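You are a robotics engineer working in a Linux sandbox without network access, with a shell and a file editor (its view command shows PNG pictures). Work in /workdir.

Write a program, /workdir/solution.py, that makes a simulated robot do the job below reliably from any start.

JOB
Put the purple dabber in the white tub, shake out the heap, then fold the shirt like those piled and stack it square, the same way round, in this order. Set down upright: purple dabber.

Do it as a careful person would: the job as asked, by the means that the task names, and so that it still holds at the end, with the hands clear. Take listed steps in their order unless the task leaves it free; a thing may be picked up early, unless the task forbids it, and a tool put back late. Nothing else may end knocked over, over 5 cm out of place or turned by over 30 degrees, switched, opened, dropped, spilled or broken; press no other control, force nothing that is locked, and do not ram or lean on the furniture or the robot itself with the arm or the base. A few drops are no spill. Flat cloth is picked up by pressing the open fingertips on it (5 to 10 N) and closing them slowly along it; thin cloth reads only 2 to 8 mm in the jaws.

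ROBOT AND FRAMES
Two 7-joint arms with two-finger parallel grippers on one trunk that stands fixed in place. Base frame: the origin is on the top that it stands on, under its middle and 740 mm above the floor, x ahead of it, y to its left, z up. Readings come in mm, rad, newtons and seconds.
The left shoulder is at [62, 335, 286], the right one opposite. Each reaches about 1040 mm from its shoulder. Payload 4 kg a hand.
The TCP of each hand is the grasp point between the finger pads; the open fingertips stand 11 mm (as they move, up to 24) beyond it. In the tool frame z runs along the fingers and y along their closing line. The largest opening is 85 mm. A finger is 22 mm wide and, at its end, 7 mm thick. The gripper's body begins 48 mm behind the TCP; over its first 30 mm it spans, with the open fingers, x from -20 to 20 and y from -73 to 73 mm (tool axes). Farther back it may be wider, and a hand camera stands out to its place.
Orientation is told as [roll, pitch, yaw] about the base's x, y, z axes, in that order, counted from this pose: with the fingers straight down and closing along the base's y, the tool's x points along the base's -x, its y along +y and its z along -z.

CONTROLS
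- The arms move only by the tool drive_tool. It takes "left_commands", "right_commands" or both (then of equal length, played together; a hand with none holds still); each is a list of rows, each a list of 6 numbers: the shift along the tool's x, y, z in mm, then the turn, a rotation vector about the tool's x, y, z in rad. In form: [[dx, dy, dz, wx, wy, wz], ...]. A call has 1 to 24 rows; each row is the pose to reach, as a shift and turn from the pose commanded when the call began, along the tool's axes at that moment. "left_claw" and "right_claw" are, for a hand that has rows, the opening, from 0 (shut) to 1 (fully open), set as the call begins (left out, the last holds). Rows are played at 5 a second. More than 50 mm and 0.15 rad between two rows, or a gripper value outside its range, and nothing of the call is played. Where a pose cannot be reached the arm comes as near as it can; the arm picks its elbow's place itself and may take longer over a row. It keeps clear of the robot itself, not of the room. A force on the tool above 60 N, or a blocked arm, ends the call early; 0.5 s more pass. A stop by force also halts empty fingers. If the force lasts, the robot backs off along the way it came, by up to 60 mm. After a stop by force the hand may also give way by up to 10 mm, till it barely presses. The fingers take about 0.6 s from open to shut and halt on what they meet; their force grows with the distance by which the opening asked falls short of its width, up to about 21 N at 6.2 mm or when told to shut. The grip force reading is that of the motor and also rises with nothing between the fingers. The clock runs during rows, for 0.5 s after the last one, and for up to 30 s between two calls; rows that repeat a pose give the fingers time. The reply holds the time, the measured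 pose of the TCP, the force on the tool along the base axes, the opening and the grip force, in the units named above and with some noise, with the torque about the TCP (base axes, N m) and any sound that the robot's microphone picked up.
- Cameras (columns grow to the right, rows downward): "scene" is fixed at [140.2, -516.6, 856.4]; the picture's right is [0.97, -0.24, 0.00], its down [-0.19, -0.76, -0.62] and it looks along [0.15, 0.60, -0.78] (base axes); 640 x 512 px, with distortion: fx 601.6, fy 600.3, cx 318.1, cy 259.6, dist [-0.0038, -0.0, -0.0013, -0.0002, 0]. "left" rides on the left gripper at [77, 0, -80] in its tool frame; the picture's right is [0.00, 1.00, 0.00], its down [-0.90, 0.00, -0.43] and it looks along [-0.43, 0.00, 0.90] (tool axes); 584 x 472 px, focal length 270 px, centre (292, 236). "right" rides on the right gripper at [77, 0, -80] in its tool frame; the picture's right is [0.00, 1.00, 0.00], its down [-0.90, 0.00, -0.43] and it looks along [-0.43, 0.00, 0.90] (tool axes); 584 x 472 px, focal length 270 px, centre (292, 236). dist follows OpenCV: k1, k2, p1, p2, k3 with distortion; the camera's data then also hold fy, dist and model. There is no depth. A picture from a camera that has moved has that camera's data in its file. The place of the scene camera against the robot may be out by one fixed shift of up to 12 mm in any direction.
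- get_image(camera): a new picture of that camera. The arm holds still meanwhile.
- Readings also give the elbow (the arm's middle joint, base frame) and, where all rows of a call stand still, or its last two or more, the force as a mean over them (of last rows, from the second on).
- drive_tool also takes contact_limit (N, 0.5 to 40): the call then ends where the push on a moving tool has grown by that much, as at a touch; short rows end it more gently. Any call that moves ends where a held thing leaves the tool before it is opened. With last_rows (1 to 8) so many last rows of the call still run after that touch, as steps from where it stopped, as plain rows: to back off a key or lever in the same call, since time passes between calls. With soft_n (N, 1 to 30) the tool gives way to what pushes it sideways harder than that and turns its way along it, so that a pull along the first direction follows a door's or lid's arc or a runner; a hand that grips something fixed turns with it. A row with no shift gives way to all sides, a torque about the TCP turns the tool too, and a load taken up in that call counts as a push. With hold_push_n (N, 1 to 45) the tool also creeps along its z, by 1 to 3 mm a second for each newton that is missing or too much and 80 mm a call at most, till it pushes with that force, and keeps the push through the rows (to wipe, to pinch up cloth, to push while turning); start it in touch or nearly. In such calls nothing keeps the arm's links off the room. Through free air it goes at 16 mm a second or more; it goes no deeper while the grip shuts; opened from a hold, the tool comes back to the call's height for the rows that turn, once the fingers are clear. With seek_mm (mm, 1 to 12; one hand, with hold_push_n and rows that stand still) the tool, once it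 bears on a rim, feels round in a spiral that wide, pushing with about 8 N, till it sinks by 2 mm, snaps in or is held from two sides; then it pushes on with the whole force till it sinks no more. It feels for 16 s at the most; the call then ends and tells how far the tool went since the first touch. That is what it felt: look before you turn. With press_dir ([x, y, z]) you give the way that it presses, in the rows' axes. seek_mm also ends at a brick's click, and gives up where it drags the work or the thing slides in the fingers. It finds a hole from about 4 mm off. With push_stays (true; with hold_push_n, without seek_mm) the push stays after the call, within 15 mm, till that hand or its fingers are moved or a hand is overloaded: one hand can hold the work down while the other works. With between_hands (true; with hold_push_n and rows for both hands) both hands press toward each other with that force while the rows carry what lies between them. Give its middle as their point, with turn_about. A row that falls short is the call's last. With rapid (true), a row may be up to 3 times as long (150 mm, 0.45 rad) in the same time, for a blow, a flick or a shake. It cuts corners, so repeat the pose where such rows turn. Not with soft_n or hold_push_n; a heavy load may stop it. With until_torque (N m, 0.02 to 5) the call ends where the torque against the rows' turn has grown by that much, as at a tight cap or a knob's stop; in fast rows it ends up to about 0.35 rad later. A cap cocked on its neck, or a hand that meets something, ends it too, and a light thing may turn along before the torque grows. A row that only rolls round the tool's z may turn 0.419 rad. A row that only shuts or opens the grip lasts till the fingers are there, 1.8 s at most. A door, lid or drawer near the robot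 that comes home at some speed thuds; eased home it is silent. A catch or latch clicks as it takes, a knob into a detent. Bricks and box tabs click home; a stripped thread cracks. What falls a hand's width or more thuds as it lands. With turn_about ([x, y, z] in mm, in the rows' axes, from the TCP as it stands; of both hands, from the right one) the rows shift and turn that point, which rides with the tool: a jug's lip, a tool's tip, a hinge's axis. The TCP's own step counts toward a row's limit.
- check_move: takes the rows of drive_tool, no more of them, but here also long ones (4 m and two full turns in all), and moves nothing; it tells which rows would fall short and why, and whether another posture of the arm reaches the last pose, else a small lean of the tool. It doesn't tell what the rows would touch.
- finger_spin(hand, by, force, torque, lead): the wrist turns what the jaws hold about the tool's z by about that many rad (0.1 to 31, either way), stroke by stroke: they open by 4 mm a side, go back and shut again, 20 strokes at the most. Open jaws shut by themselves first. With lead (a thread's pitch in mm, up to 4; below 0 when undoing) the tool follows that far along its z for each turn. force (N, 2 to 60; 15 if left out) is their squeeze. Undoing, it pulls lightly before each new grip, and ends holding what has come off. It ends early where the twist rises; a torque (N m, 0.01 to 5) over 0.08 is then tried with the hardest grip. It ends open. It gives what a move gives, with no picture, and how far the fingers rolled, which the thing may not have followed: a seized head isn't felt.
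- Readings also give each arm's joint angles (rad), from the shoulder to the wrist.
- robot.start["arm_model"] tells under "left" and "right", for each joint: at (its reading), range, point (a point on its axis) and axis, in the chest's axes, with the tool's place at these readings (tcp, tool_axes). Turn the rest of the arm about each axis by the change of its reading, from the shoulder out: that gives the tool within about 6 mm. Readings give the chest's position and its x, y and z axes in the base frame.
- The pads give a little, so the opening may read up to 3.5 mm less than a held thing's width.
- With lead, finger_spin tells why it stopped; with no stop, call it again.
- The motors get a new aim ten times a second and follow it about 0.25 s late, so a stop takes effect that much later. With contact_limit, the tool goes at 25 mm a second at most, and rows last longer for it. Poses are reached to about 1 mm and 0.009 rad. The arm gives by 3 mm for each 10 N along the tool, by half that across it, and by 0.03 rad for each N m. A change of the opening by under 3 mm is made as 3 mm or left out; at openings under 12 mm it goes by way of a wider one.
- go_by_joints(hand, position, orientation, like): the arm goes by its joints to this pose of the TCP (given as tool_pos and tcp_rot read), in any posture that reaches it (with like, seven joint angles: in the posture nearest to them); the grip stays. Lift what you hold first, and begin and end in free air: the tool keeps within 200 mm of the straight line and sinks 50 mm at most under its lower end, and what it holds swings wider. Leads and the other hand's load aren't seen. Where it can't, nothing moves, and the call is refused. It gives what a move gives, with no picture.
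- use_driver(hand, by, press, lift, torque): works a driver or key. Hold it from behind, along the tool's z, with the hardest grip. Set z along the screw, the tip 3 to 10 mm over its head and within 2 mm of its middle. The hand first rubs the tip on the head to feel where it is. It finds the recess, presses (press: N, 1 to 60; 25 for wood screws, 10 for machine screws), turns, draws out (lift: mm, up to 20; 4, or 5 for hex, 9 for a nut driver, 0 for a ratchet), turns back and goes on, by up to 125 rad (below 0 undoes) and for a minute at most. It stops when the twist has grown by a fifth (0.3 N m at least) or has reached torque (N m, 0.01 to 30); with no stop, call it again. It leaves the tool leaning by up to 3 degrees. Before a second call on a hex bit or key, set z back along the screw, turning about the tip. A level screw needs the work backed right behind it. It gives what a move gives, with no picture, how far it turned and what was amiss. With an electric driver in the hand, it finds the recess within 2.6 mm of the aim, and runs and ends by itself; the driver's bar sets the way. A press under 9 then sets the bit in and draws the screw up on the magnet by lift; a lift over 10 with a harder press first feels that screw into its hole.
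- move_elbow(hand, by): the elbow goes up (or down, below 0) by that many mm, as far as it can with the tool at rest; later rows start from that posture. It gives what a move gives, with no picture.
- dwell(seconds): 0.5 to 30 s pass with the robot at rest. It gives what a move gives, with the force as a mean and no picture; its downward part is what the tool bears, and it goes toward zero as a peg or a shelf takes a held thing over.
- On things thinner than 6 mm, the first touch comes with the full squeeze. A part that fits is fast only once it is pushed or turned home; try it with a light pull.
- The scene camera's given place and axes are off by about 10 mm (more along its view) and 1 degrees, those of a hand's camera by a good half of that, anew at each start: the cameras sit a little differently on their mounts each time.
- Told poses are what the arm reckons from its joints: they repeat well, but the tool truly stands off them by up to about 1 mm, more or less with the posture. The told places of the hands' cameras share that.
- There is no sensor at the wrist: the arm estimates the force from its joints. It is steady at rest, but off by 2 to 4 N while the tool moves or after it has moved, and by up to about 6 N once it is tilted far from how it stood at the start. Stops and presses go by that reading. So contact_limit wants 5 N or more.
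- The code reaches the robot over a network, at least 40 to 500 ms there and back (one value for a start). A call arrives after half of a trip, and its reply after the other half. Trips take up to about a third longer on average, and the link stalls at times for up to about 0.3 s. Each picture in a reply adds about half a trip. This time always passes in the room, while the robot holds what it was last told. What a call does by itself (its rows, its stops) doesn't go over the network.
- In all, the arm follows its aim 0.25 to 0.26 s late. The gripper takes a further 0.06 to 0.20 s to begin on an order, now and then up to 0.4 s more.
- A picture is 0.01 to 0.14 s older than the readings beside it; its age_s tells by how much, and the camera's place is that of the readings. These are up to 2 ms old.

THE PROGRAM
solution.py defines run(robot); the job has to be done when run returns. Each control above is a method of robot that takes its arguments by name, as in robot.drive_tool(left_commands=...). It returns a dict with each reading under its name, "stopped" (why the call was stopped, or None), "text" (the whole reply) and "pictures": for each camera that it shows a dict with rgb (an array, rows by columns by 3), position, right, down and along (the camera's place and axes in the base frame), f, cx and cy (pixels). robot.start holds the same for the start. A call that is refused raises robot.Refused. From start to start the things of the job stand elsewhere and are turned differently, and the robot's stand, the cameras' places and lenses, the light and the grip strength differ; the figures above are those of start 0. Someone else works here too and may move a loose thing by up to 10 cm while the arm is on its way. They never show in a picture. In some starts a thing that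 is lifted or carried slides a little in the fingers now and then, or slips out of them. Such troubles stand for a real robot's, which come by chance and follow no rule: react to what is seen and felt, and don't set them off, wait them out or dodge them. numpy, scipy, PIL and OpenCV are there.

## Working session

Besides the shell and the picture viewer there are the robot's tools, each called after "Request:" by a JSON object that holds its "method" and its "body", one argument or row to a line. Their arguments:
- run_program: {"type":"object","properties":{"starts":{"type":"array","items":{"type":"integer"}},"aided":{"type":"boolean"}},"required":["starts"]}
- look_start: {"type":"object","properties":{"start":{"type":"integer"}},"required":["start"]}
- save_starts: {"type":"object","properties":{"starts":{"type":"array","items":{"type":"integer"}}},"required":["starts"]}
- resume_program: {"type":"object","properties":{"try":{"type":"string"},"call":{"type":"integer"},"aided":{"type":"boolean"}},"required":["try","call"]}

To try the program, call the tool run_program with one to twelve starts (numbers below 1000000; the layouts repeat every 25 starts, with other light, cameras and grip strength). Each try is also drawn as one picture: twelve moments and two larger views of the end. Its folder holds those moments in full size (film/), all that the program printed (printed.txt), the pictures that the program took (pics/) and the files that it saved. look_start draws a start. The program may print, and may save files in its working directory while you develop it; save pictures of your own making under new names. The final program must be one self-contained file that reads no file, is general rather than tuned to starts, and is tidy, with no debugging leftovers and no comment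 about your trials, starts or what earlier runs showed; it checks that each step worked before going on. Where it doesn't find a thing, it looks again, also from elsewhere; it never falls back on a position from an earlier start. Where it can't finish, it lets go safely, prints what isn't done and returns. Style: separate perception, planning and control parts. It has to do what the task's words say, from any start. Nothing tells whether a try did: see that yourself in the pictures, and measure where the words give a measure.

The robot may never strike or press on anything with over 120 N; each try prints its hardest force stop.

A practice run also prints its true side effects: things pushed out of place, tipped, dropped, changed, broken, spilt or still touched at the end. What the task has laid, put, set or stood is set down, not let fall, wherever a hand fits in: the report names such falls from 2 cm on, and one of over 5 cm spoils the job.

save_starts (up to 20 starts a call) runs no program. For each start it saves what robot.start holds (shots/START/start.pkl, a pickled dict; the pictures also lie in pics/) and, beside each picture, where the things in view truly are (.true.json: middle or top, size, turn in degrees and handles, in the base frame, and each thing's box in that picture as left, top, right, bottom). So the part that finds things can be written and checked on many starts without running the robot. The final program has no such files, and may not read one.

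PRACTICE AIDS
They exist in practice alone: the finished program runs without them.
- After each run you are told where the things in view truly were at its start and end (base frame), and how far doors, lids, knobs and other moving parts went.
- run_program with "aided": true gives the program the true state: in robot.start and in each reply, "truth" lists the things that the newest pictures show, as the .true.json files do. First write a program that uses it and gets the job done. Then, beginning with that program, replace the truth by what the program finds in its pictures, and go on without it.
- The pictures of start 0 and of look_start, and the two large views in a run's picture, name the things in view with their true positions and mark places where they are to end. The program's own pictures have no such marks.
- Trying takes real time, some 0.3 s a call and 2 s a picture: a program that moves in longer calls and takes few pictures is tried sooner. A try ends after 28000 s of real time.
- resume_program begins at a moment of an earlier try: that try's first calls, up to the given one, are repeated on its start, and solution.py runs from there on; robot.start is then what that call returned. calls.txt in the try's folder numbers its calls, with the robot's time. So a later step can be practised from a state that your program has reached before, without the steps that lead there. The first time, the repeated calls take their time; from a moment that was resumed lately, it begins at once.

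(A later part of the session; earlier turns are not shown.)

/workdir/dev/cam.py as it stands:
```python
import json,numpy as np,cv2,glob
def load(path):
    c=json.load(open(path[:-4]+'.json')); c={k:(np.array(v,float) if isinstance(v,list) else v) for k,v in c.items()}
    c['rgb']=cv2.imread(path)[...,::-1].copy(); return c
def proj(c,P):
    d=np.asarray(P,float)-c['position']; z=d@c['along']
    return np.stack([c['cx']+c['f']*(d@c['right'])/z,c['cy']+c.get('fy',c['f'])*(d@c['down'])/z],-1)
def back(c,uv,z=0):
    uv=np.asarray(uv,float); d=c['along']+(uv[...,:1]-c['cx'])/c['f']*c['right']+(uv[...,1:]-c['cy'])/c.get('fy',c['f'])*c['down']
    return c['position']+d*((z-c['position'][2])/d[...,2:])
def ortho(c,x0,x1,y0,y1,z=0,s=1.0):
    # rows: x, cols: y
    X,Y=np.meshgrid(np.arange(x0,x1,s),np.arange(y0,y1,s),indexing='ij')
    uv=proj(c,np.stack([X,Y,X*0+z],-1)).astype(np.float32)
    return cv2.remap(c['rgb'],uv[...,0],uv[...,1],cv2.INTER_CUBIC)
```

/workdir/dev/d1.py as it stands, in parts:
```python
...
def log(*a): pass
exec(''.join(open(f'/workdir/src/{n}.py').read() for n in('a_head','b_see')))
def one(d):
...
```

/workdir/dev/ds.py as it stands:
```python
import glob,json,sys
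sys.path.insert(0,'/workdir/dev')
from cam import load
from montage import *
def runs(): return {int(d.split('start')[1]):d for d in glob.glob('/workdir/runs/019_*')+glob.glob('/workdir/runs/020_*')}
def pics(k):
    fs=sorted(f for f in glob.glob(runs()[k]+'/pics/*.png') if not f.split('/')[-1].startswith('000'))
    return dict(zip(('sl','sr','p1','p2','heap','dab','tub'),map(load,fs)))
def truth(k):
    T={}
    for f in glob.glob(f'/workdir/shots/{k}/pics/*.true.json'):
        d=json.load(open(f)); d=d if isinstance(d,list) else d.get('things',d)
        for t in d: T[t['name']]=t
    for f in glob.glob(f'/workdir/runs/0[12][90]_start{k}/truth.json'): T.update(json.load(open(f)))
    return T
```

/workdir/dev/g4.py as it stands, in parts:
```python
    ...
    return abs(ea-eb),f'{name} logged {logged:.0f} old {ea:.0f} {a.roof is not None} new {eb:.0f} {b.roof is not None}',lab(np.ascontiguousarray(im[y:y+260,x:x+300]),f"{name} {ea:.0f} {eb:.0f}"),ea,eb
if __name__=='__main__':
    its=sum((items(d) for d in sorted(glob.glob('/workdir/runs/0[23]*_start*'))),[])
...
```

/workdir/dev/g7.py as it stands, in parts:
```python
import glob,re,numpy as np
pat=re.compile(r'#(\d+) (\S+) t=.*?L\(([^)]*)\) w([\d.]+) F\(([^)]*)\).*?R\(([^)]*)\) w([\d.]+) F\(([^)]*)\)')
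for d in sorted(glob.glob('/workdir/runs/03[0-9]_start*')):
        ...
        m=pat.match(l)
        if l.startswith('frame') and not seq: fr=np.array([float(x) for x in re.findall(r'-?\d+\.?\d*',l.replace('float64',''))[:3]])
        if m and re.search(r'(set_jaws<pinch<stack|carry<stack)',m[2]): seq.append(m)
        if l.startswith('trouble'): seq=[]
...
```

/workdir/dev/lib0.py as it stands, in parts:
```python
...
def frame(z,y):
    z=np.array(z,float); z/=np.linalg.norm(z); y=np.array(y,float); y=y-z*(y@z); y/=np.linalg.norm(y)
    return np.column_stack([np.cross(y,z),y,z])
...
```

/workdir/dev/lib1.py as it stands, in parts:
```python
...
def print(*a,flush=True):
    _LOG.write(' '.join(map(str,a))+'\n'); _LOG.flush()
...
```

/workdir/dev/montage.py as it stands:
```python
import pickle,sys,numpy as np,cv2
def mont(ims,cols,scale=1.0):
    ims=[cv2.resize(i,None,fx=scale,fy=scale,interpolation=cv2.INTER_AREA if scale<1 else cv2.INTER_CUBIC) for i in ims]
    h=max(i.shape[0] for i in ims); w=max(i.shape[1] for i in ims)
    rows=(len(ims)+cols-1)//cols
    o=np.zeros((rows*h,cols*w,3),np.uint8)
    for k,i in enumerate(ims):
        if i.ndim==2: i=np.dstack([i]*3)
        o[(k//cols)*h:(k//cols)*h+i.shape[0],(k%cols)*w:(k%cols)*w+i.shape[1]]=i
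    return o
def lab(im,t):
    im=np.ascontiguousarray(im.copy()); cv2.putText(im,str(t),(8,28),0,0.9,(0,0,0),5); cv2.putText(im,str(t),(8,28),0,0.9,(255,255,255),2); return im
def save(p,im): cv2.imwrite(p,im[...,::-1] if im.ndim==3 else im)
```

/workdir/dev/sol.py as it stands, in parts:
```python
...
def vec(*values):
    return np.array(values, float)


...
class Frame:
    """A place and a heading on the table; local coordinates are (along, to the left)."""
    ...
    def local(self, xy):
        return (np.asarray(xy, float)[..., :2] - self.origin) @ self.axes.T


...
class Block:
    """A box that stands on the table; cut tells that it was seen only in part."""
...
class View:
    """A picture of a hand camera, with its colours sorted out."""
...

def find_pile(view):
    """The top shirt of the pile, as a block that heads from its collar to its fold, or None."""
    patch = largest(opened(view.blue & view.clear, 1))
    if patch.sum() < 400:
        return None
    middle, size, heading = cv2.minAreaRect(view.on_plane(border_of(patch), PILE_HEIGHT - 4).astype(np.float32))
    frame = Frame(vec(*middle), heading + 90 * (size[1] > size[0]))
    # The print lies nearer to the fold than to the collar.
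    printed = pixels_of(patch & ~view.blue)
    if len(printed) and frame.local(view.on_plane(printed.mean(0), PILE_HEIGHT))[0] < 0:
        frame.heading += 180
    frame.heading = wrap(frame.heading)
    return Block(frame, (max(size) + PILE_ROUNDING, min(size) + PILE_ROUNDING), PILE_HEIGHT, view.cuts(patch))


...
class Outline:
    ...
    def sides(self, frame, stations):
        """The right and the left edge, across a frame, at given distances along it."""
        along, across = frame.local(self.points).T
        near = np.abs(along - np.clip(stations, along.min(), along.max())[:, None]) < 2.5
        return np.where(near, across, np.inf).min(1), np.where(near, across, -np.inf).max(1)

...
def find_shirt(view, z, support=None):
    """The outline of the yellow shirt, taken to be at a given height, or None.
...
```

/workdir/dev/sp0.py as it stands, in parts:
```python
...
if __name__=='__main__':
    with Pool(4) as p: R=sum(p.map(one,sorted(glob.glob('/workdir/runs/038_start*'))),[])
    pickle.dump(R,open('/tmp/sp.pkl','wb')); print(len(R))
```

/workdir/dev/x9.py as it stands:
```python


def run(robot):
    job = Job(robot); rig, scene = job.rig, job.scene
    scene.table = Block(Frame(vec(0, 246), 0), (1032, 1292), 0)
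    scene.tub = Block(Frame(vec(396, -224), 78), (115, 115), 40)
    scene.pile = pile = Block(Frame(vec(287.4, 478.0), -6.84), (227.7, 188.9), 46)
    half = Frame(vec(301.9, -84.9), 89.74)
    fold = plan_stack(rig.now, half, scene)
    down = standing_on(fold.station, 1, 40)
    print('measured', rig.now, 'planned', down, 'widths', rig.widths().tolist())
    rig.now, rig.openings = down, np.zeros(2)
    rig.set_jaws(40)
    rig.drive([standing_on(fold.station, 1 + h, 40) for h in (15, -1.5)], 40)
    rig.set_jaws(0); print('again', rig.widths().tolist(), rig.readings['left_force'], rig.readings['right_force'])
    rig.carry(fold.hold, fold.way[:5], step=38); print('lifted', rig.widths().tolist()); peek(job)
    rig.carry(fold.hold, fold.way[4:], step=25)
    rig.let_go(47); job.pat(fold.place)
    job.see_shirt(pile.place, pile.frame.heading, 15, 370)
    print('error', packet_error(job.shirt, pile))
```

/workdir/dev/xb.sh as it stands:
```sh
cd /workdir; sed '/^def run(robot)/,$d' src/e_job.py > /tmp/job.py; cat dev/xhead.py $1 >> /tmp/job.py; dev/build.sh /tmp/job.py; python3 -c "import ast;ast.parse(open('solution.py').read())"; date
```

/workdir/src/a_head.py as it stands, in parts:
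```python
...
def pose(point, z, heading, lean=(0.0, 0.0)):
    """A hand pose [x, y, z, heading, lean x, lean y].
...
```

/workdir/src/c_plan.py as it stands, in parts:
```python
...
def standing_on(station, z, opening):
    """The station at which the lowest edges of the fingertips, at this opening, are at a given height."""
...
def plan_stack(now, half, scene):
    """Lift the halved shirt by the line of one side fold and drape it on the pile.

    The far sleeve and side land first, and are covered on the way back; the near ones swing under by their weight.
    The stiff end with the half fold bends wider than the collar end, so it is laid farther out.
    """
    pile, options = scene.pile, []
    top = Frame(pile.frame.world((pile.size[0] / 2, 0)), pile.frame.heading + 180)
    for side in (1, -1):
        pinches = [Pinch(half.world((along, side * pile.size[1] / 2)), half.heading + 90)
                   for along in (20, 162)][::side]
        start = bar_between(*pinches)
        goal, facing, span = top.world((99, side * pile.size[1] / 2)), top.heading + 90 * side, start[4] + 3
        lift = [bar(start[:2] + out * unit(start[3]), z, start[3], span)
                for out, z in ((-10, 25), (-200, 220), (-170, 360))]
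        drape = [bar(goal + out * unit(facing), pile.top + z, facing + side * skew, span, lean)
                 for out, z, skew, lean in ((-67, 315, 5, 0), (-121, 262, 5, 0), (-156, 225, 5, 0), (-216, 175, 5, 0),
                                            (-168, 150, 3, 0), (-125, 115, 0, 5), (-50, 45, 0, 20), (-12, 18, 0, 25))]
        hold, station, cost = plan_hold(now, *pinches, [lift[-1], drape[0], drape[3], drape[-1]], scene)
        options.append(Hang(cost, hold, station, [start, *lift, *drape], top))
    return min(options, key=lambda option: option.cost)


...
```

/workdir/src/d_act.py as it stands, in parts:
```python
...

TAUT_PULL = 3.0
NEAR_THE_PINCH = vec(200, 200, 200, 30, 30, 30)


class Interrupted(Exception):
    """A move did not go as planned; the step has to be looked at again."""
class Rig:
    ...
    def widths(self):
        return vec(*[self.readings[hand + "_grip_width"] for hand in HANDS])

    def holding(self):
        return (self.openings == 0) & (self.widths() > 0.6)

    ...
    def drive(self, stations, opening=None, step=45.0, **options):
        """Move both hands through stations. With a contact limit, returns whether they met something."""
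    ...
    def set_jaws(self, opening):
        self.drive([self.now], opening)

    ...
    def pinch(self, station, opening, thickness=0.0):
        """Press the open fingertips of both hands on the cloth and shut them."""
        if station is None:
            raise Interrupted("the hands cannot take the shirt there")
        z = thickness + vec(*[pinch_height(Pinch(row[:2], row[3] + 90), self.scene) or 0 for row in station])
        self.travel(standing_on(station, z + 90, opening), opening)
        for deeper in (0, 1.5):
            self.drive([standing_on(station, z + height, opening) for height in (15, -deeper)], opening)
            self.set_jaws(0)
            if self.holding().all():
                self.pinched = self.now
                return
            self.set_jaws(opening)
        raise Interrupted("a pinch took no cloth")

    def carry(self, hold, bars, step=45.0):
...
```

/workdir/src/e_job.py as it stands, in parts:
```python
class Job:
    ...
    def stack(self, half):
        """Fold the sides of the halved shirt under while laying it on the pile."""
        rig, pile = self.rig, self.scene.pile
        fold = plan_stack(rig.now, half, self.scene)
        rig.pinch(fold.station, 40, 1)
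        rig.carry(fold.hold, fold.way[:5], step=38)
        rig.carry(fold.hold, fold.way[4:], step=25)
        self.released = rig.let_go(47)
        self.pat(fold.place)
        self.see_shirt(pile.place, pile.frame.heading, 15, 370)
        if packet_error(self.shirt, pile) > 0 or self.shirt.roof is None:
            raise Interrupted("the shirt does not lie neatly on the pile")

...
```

```bash
cd /workdir && cp final_v7.py solution.py; ls runs/042*/pics; cut -c1-200 runs/042*/log.txt | tail -32
```

```text
133_scene.json
133_scene.png
144_left.json
144_left.png
#1 set_jaws<run<run t=241.1 (1161s cpu 1) L(207 78 30) w40.0 F(-5 1 1) e25 R(208 -63 30) w40.0 F(-0 0 1) e26  
#2 run<run<<module> t=242.1 (1175s cpu 1) L(208 79 26) w40.3 F(-3 2 15) e23 R(208 -64 27) w40.3 F(2 -1 8) e26  
#3 set_jaws<run<run t=247.7 (1311s cpu 1) L(208 78 28) w7.2 F(-4 0 16) e24 R(208 -64 29) w6.8 F(0 0 15) e26  
#4 follow<carry<run t=250.7 (1364s cpu 1) L(393 80 314) w6.5 F(-3 -2 -1) e24 R(393 -70 316) w6.5 F(2 1 0) e15  
#5 follow<carry<run t=252.9 (1398s cpu 1) L(300 254 385) w6.1 F(-1 -2 -1) e2 R(389 135 385) w6.5 F(1 0 1) e33  
#6 follow<carry<run t=255.9 (1450s cpu 1) L(227 452 385) w6.1 F(-2 0 -2) e55 R(368 433 384) w6.1 F(-1 -1 4) e29  
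#7 peek<run<run<<module> get_image {'camera': 'scene'}
   truth {'centre': [299, 459, 260], 'corners': [[387, 410, 321], [399, 495, 140], [177, 486, 229], [189, 446, 372]], 'top_z': 378, 'own_corners': [[211, 444, 280], [214, 454, 147], [301, 487, 60], [2
#8 follow<carry<run t=259.5 (1501s cpu 1) L(240 555 220) w6.1 F(-2 -2 -1) e26 R(381 530 217) w6.1 F(-0 0 3) e31  
#9 follow<carry<run t=262.3 (1548s cpu 1) L(226 402 88) w6.1 F(-0 2 3) e35 R(364 372 86) w4.7 F(-1 1 3) e87  
#10 raise_elbows<follow<carry<run t=264.7 (1594s cpu 1) L(226 402 88) w6.1 F(-0 1 3) e35 R(364 373 86) w4.7 F(-0 0 3) e50  
#11 set_jaws<let_go<run t=265.9 (1612s cpu 2) L(225 401 88) w46.8 F(-2 2 0) e35 R(364 372 86) w47.2 F(1 -0 3) e51  
#12 rise<let_go<run t=267.1 (1624s cpu 2) L(226 401 198) w46.8 F(-4 -0 -3) e1 R(366 371 196) w47.2 F(1 0 3) e27  
#13 follow<travel<pat t=271.6 (1631s cpu 2) L(389 540 145) w29.9 F(-1 2 0) e28 R(374 393 149) w30.2 F(0 1 3) e16  
#14 pat<run<run t=274.6 (1663s cpu 2) L(339 545 145) w29.9 F(-2 -1 -0) e29 R(325 399 150) w30.2 F(1 0 1) e22  
#15 follow<travel<look t=276.8 (1666s cpu 2) L(310 480 252) w85.3 F(-4 0 -0) e3 R(364 224 197) w85.3 F(0 0 1) e38  
#16 follow<travel<look t=278.8 (1668s cpu 2) L(280 415 340) w85.3 F(-4 1 -2) e5 R(402 51 226) w85.3 F(-0 1 1) e37  
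#17 picture<look<locate<see_shirt get_image {'camera': 'left'}
   truth {'centre': [300, 477, 56], 'corners': [[405, 570, 38], [210, 583, 51], [185, 389, 63], [387, 375, 57]], 'top_z': 74, 'own_corners': [[212, 473, 47], [226, 523, 47], [307, 466, 50], [273, 500,
  camera_shift 0.6s -> ([ 2., -8., 6.])
frame Frame(origin=array([400., 464.]), heading=173.16) area 44069 cut False roof [93. -6.]
   sides [-100. -108. -107. -105. -102.  -98.  -97.  -60.] [102. 101. 101. 102. 103. 104. 104.  75.]
   ends [ 3.  5.  4.  4.  4.  4.  3.  1. -1. -1. -3. -1. -0.] [204. 213. 219. 228. 220. 217. 216. 217. 219. 223. 228. 218. 216.]
packet_error -2.500340563679117
```

```bash
cd /workdir/dev && python3 - <<'E'
from cam import *; from montage import *
save('/workdir/viz/t.png',mont([lab(cv2.resize(load(f)['rgb'][:300,92:492],None,fx=1.6,fy=1.6),t) for f,t in(('../runs/040_start182/pics/139_left.png','one pinch'),('../runs/042_start182/pics/144_left.png','pinched again'))],2))
E
```

```text
(no output)
```

View /workdir/viz/t.png

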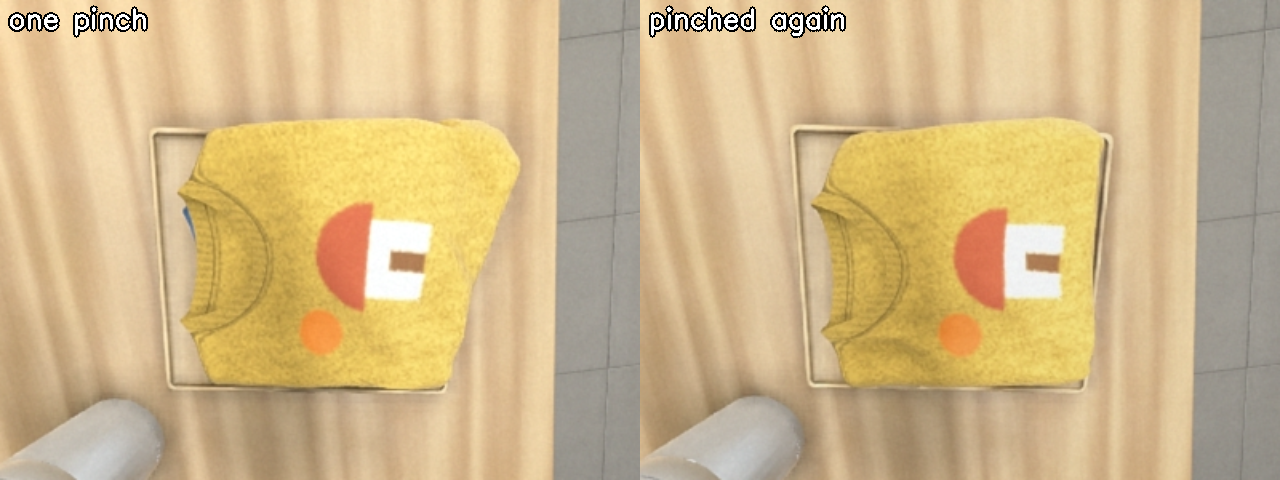

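```bash
cd /workdir/dev && cat > g9.py <<'E'
import glob,re,numpy as np
from cam import load
from multiprocessing import Pool
from sol import *
pat=re.compile(r'#(\d+) (\S+) t=.*?L\(([^)]*)\) w([\d.]+) F\(([^)]*)\).*?R\(([^)]*)\) w([\d.]+) F\(([^)]*)\)')
def one(d):
    fs=sorted((f for f in glob.glob(d+'/pics/*.png') if not f.split('/')[-1].startswith('000')),key=lambda f:int(f.split('/')[-1].split('_')[0]))
    n=-1; out=[]; pl=None; shift={}; last=None; hw=None
    for l in open(d+'/log.txt',errors='ignore'):
        if ' get_image ' in l: n+=1; hand='left' if "'left'" in l else 'right'
        if 'camera_shift' in l and '->' in l: shift[hand]=np.array([float(x) for x in re.findall(r'-?\d+\.?\d*',l.split('->')[1])][:3])
        if 'find_pile' in l and 'Block' in l and '->' in l: pl=[float(x) for x in re.findall(r'-?\d+\.?\d*',l.split('->')[1])]
        m=pat.match(l)
        if m and 'set_jaws<let_go<stack' in m[2]: last=m
        if m and 'set_jaws<pinch<stack' in m[2]: first=m
        if l.startswith('packet_error') and last:
            pile=Block(Frame(vec(*pl[:2]),pl[2]),tuple(pl[3:5]),46); v=View(load(fs[n]),shift.get(hand,np.zeros(3)),[]); o=find_shirt(v,61,pile)
            H=pile.frame.local(np.array([last[i].split() for i in(3,6)],float)); s=np.sign(H[:,1].mean()); half=np.array(pile.size)/2
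            ends=np.array(o.ends(pile.frame,np.linspace(-.8,.8,15)*half[1])); sides=np.array(o.sides(pile.frame,np.linspace(-.8,.8,15)*half[0]))
            E=np.array([np.percentile(e*g,75) for pr in(ends,sides) for e,g in zip(pr,(-1,1))]).reshape(2,2)-half[:,None]
            far,near=E[1][::int(s)]
            out.append((d.split('/')[-1].replace('_start',' '),s,near,far,near+far,s*pile.frame.local(o.roof)[1],*E[0],pile.size[1]))
    return out
if __name__=='__main__':
    with Pool(4) as p: R=sum(p.map(one,sorted(glob.glob('/workdir/runs/03[1269]_start*')+glob.glob('/workdir/runs/038_start*'))),[])
    A=np.array([r[1:] for r in R]); np.set_printoptions(precision=1,suppress=True)
    print('side near far width roof(toward near) collar fold pilewidth')
    for s in(1,-1): B=A[A[:,0]==s]; print(len(B),B.mean(0),B.std(0),B.min(0),B.max(0),sep='\n  ')
    for r in sorted(R,key=lambda r:-r[4])[:8]: print(r[0],np.array(r[1:]))
E
python3 g9.py; python3 -c "
from ds import truth
print(truth(13)['folded blue painting shirt'])"
```

```text
side near far width roof(toward near) collar fold pilewidth
14
  [  1.    4.8  -4.2   0.6  13.3  -2.2   3.7 190.2]
  [0.  3.5 4.2 5.  7.3 6.2 8.1 0.9]
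  [  1.   -1.8 -11.4 -11.5   1.8 -12.1  -7.8 187.8]
  [  1.   11.8   1.6  10.8  27.7   9.6  27.4 191.4]
38
  [ -1.    5.7   6.   11.7  -9.8  -2.1   0.  189.4]
  [0.  3.2 6.4 6.7 8.4 7.1 5.5 1.1]
  [ -1.   -0.4 -10.3  -8.4 -28.7 -16.  -10.5 186.9]
  [ -1.   11.4  17.8  24.3   9.3  12.9  12.5 192. ]
038 138 [ -1.    9.3  15.   24.3  -4.8  -8.2  -2.4 189.8]
032 118 [ -1.    4.   17.8  21.9 -11.3  -1.7  -4.7 188. ]
038 138 [ -1.    5.   15.4  20.3   5.3  -7.1  -0.2 190.5]
031 107 [ -1.    8.2  12.   20.2  -8.4  -7.8   6.6 190.2]
031 123 [ -1.    6.4  12.5  18.9  -2.6  -8.7   5.3 189.3]
031 113 [ -1.   10.1   8.6  18.7  -6.9 -11.2  12.  189.9]
039 138 [ -1.   10.5   7.9  18.3   2.   -5.4  -2.1 190.7]
036 170 [ -1.    5.7  10.8  16.5  -7.2  -4.7  -8.7 190.8]
{'name': 'folded blue painting shirt', 'centre': [334.0, 460.0, 35.0], 'size': [189.0, 229.0, 21.0], 'yaw': 79.0, 'tilt': 0, 'foot_top_z': [25.0, 46.0]}
```

```bash
cd /workdir && python3 - <<'E'
def R(n,a,b):
    p=f'src/{n}.py'; s=open(p).read(); assert s.count(a)==1,(n,a); open(p,'w').write(s.replace(a,b))
R('d_act','''        for deeper in (0, 1.5):
            self.drive([standing_on(station, z + height, opening) for height in (15, -deeper)], opening)
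            self.set_jaws(0)
            if self.holding().all():
                self.pinched = self.now
                return
            self.set_jaws(opening)
        raise Interrupted("a pinch took no cloth")
''','''        self.press_and_shut(standing_on(station, z, opening))
        if not self.holding().all():
            self.pinch_deeper(opening)

    def press_and_shut(self, station):
        """Come down on a station ever more slowly, and shut the jaws there."""
        self.drive([station + pose((0, 0), height, 0) for height in (24, 10, 4, 0)])
        self.set_jaws(0)
        self.pinched = self.now

    def pinch_deeper(self, opening):
        self.set_jaws(opening)
        self.press_and_shut(self.pinched - pose((0, 0), 1.5, 0))
        if not self.holding().all():
            self.set_jaws(opening)
            raise Interrupted("a pinch took no cloth")
''')
R('d_act','TAUT_PULL = 3.0\n','TAUT_PULL = 3.0\nBOTH_HALVES = 5.0\n')
R('e_job','''        rig.pinch(fold.station, 40, 1)
''','''        rig.pinch(fold.station, 40, 1)
        # At the collar end the lower half lies loose, and a thin bite may have missed it.
        if rig.widths()[np.argmax(half.local(rig.now)[:, 0])] < BOTH_HALVES:
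            rig.pinch_deeper(40)
''')
R('c_plan','''((-67, 315, 5, 0), (-121, 262, 5, 0), (-156, 225, 5, 0), (-216, 175, 5, 0),
                                            (-168, 150, 3, 0), (-125, 115, 0, 5), (-50, 45, 0, 20), (-12, 18, 0, 25))]''',
'''((-57, 315, 5, 0), (-111, 262, 5, 0), (-146, 225, 5, 0), (-206, 175, 5, 0),
                                            (-160, 150, 3, 0), (-120, 115, 0, 5), (-49, 45, 0, 20), (-13, 18, 0, 25))]''')
s=open('dev/x9.py').read()
a=s.index("    rig.set_jaws(40)"); b=s.index("print('again'")
open('dev/x9.py','w').write(s[:a]+"    rig.pinched = down; print('collar hand', np.argmax(half.local(rig.now)[:, 0])); rig.pinch_deeper(40); "+s[b:])
E
bash dev/xb.sh dev/x9.py
```

```text
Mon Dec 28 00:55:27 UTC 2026
```

Request:
{"method": "resume_program", "body": {
  "try": "040_start182",
  "call": 97,
  "aided": true
}}

```text
start 182: the program ran to its end; ended at 281 s after 17 calls; force stops 0; side effects: none; picture: runs/043_start182/film.png
truly, at the start (base frame, mm): purple dabber middle [359.0, 256.0, 25.0], turned 73.0 degrees; dabber tub top [396.0, -224.0, 4.0], turned 78.0 degrees; yellow painting shirt middle [165.0, -171.0, 32.0], its own corners (two of the hem, then the upper outer ends) [[169.0, -123.0, 1.0], [184.0, -187.0, 1.0], [204.0, -251.0, 1.0], [110.0, -123.0, 1.0]], the middle of its top edge [183.0, -209.0, 34.0], 19% lying open; orange dabber middle [373.0, -187.0, 29.0], turned 78.0 degrees; white tub middle [396.0, -224.0, 20.0], turned 78.0 degrees
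truly, at the end (base frame, mm): purple dabber middle [402.0, -237.0, 29.0], turned 41.0 degrees; dabber tub top [396.0, -224.0, 4.0], turned 78.0 degrees; yellow painting shirt middle [303.0, 474.0, 56.0], its own corners (two of the hem, then the upper outer ends) [[210.0, 472.0, 47.0], [234.0, 517.0, 47.0], [313.0, 465.0, 53.0], [277.0, 495.0, 57.0]], the middle of its top edge [188.0, 491.0, 47.0], 31% lying open; folded blue painting shirt middle [283.0, 477.0, 35.0], turned 82.0 degrees; orange dabber middle [373.0, -187.0, 29.0], turned 78.0 degrees; folded red painting shirt middle [277.0, 484.0, 14.0], turned 81.0 degrees; shirt tray middle [280.0, 476.0, 7.0], turned 82.0 degrees; white tub middle [396.0, -224.0, 20.0], turned 78.0 degrees
measured [[208.  76.   5.  90.   0.   5.]
 [209. -60.   5. -91.  -0.  -7.]] planned [[208.  77.  -1.  90.   0.   5.]
 [208. -64.  -0. -90.   0.  -7.]] widths [4.0, 6.1]
collar hand 0
again [7.2, 7.2] [-2.0, 0.6, 15.5] [0.6, -0.1, 15.4]
lifted [6.1, 6.5]
error -5.3337770841190775
```

```bash
cd /workdir && cp final_v7.py solution.py; cut -c1-200 runs/043*/log.txt | grep -v truth | tail -22; cd dev; python3 - <<'E'
from cam import *; from montage import *
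import glob
save('/workdir/viz/t.png',mont([lab(cv2.resize(load(f)['rgb'][:300,92:492],None,fx=1.6,fy=1.6),t) for f,t in(('../runs/042_start182/pics/144_left.png','before'),(glob.glob('../runs/043_start182/pics/*_left.png')[-1],'flap 10 mm in'))],2))
E
```

```text
#1 set_jaws<pinch_deeper<run t=241.2 (73s cpu 0) L(207 78 30) w40.0 F(-3 1 1) e25 R(208 -63 30) w40.0 F(0 -0 2) e26  
#2 press_and_shut<pinch_deeper<run t=242.8 (82s cpu 1) L(208 79 27) w40.3 F(-6 2 12) e25 R(208 -64 27) w40.3 F(1 -1 12) e25  
#3 set_jaws<press_and_shut<pinch_deeper t=248.4 (128s cpu 1) L(208 78 28) w7.2 F(-2 1 16) e24 R(208 -63 29) w7.2 F(1 -0 15) e27  
#4 follow<carry<run t=251.5 (155s cpu 1) L(393 80 314) w6.5 F(-6 -1 -1) e24 R(394 -69 316) w6.5 F(0 1 0) e15  
#5 follow<carry<run t=253.7 (172s cpu 1) L(299 251 385) w6.5 F(-3 -3 -0) e1 R(389 132 385) w6.5 F(-1 1 0) e33  
#6 follow<carry<run t=256.7 (193s cpu 1) L(226 442 385) w6.1 F(-1 0 -2) e57 R(367 423 384) w6.5 F(-2 -2 3) e32  
#7 peek<run<run<<module> get_image {'camera': 'scene'}
#8 follow<carry<run t=260.3 (221s cpu 1) L(239 548 220) w6.1 F(0 1 -2) e21 R(380 522 218) w6.1 F(-1 -0 4) e31  
#9 follow<carry<run t=262.7 (243s cpu 1) L(227 402 88) w6.5 F(-1 0 0) e36 R(365 373 87) w6.1 F(-1 -0 4) e86  
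#10 raise_elbows<follow<carry<run t=264.8 (261s cpu 1) L(226 402 88) w6.5 F(-2 0 -1) e36 R(364 374 86) w6.1 F(-0 -0 3) e56  
#11 set_jaws<let_go<run t=266.0 (270s cpu 1) L(226 402 88) w47.2 F(-4 1 -1) e36 R(365 374 86) w46.8 F(1 -1 3) e57  
#12 rise<let_go<run t=267.2 (277s cpu 1) L(226 402 198) w47.2 F(-4 0 -4) e1 R(365 372 196) w46.8 F(2 -0 3) e37  
#13 follow<travel<pat t=271.8 (282s cpu 1) L(389 540 145) w29.9 F(-3 2 1) e29 R(375 393 149) w29.9 F(-0 1 2) e18  
#14 pat<run<run t=275.6 (304s cpu 1) L(339 545 145) w29.9 F(-2 -1 -1) e29 R(326 399 148) w29.9 F(1 0 2) e27  
#15 follow<travel<look t=278.4 (308s cpu 1) L(310 480 252) w85.3 F(-2 0 1) e3 R(363 225 196) w85.3 F(-0 0 2) e49  
#16 follow<travel<look t=280.4 (310s cpu 1) L(280 415 339) w85.3 F(-2 -1 -1) e5 R(401 50 226) w85.3 F(0 1 1) e47  
#17 picture<look<locate<see_shirt get_image {'camera': 'left'}
  camera_shift 0.5s -> ([ 2., -8., 6.])
frame Frame(origin=array([400., 464.]), heading=173.16) area 43865 cut False roof [89. -2.]
   sides [-101. -104. -101. -100. -100.  -97.  -95.  -55.] [105. 105. 105. 103. 105. 105. 103.  92.]
   ends [-4. -3. -3. -3. -2.  1.  1.  0.  0. -1. -1. -0. -1.] [195. 206. 213. 219. 212. 211. 212. 213. 217. 227. 226. 220. 219.]
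packet_error -5.3337770841190775
```

View /workdir/viz/t.png

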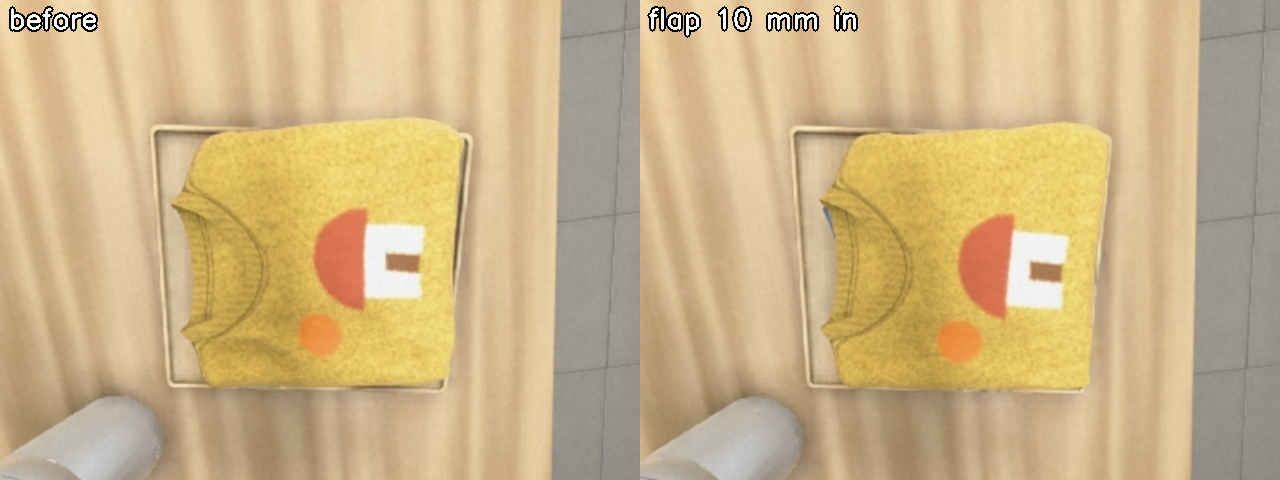

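```bash
cd /workdir && md5sum solution.py final_v7.py && cat dev/build.sh && diff -r src src_v7
```

```text
63930370d90a775110303b6a167e8566  solution.py
63930370d90a775110303b6a167e8566  final_v7.py
#!/bin/bash
# build.sh job_file [nolog]
cd /workdir; cat src/a_head.py src/b_see.py src/c_plan.py src/d_act.py $1 > solution.py; [ "$2" = nolog ] || cat dev/log.py >> solution.py
diff -r src/c_plan.py src_v7/c_plan.py
550,551c550,551
<                  for out, z, skew, lean in ((-57, 315, 5, 0), (-111, 262, 5, 0), (-146, 225, 5, 0), (-206, 175, 5, 0),
<                                             (-160, 150, 3, 0), (-120, 115, 0, 5), (-49, 45, 0, 20), (-13, 18, 0, 25))]
---
>                  for out, z, skew, lean in ((-67, 315, 5, 0), (-121, 262, 5, 0), (-156, 225, 5, 0), (-216, 175, 5, 0),
>                                             (-168, 150, 3, 0), (-125, 115, 0, 5), (-50, 45, 0, 20), (-12, 18, 0, 25))]
diff -r src/d_act.py src_v7/d_act.py
8d7
< BOTH_HALVES = 5.0
166,179c165,170
<         self.press_and_shut(standing_on(station, z, opening))
<         if not self.holding().all():
<             self.pinch_deeper(opening)
< 
<     def press_and_shut(self, station):
<         """Come down on a station ever more slowly, and shut the jaws there."""
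<         self.drive([station + pose((0, 0), height, 0) for height in (24, 10, 4, 0)])
<         self.set_jaws(0)
<         self.pinched = self.now
< 
<     def pinch_deeper(self, opening):
<         self.set_jaws(opening)
<         self.press_and_shut(self.pinched - pose((0, 0), 1.5, 0))
<         if not self.holding().all():
---
>         for deeper in (0, 1.5):
>             self.drive([standing_on(station, z + height, opening) for height in (15, -deeper)], opening)
>             self.set_jaws(0)
>             if self.holding().all():
>                 self.pinched = self.now
>                 return
181c172
<             raise Interrupted("a pinch took no cloth")
---
>         raise Interrupted("a pinch took no cloth")
diff -r src/e_job.py src_v7/e_job.py
245,247d244
<         # At the collar end the lower half lies loose, and a thin bite may have missed it.
<         if rig.widths()[np.argmax(half.local(rig.now)[:, 0])] < BOTH_HALVES:
<             rig.pinch_deeper(40)
```

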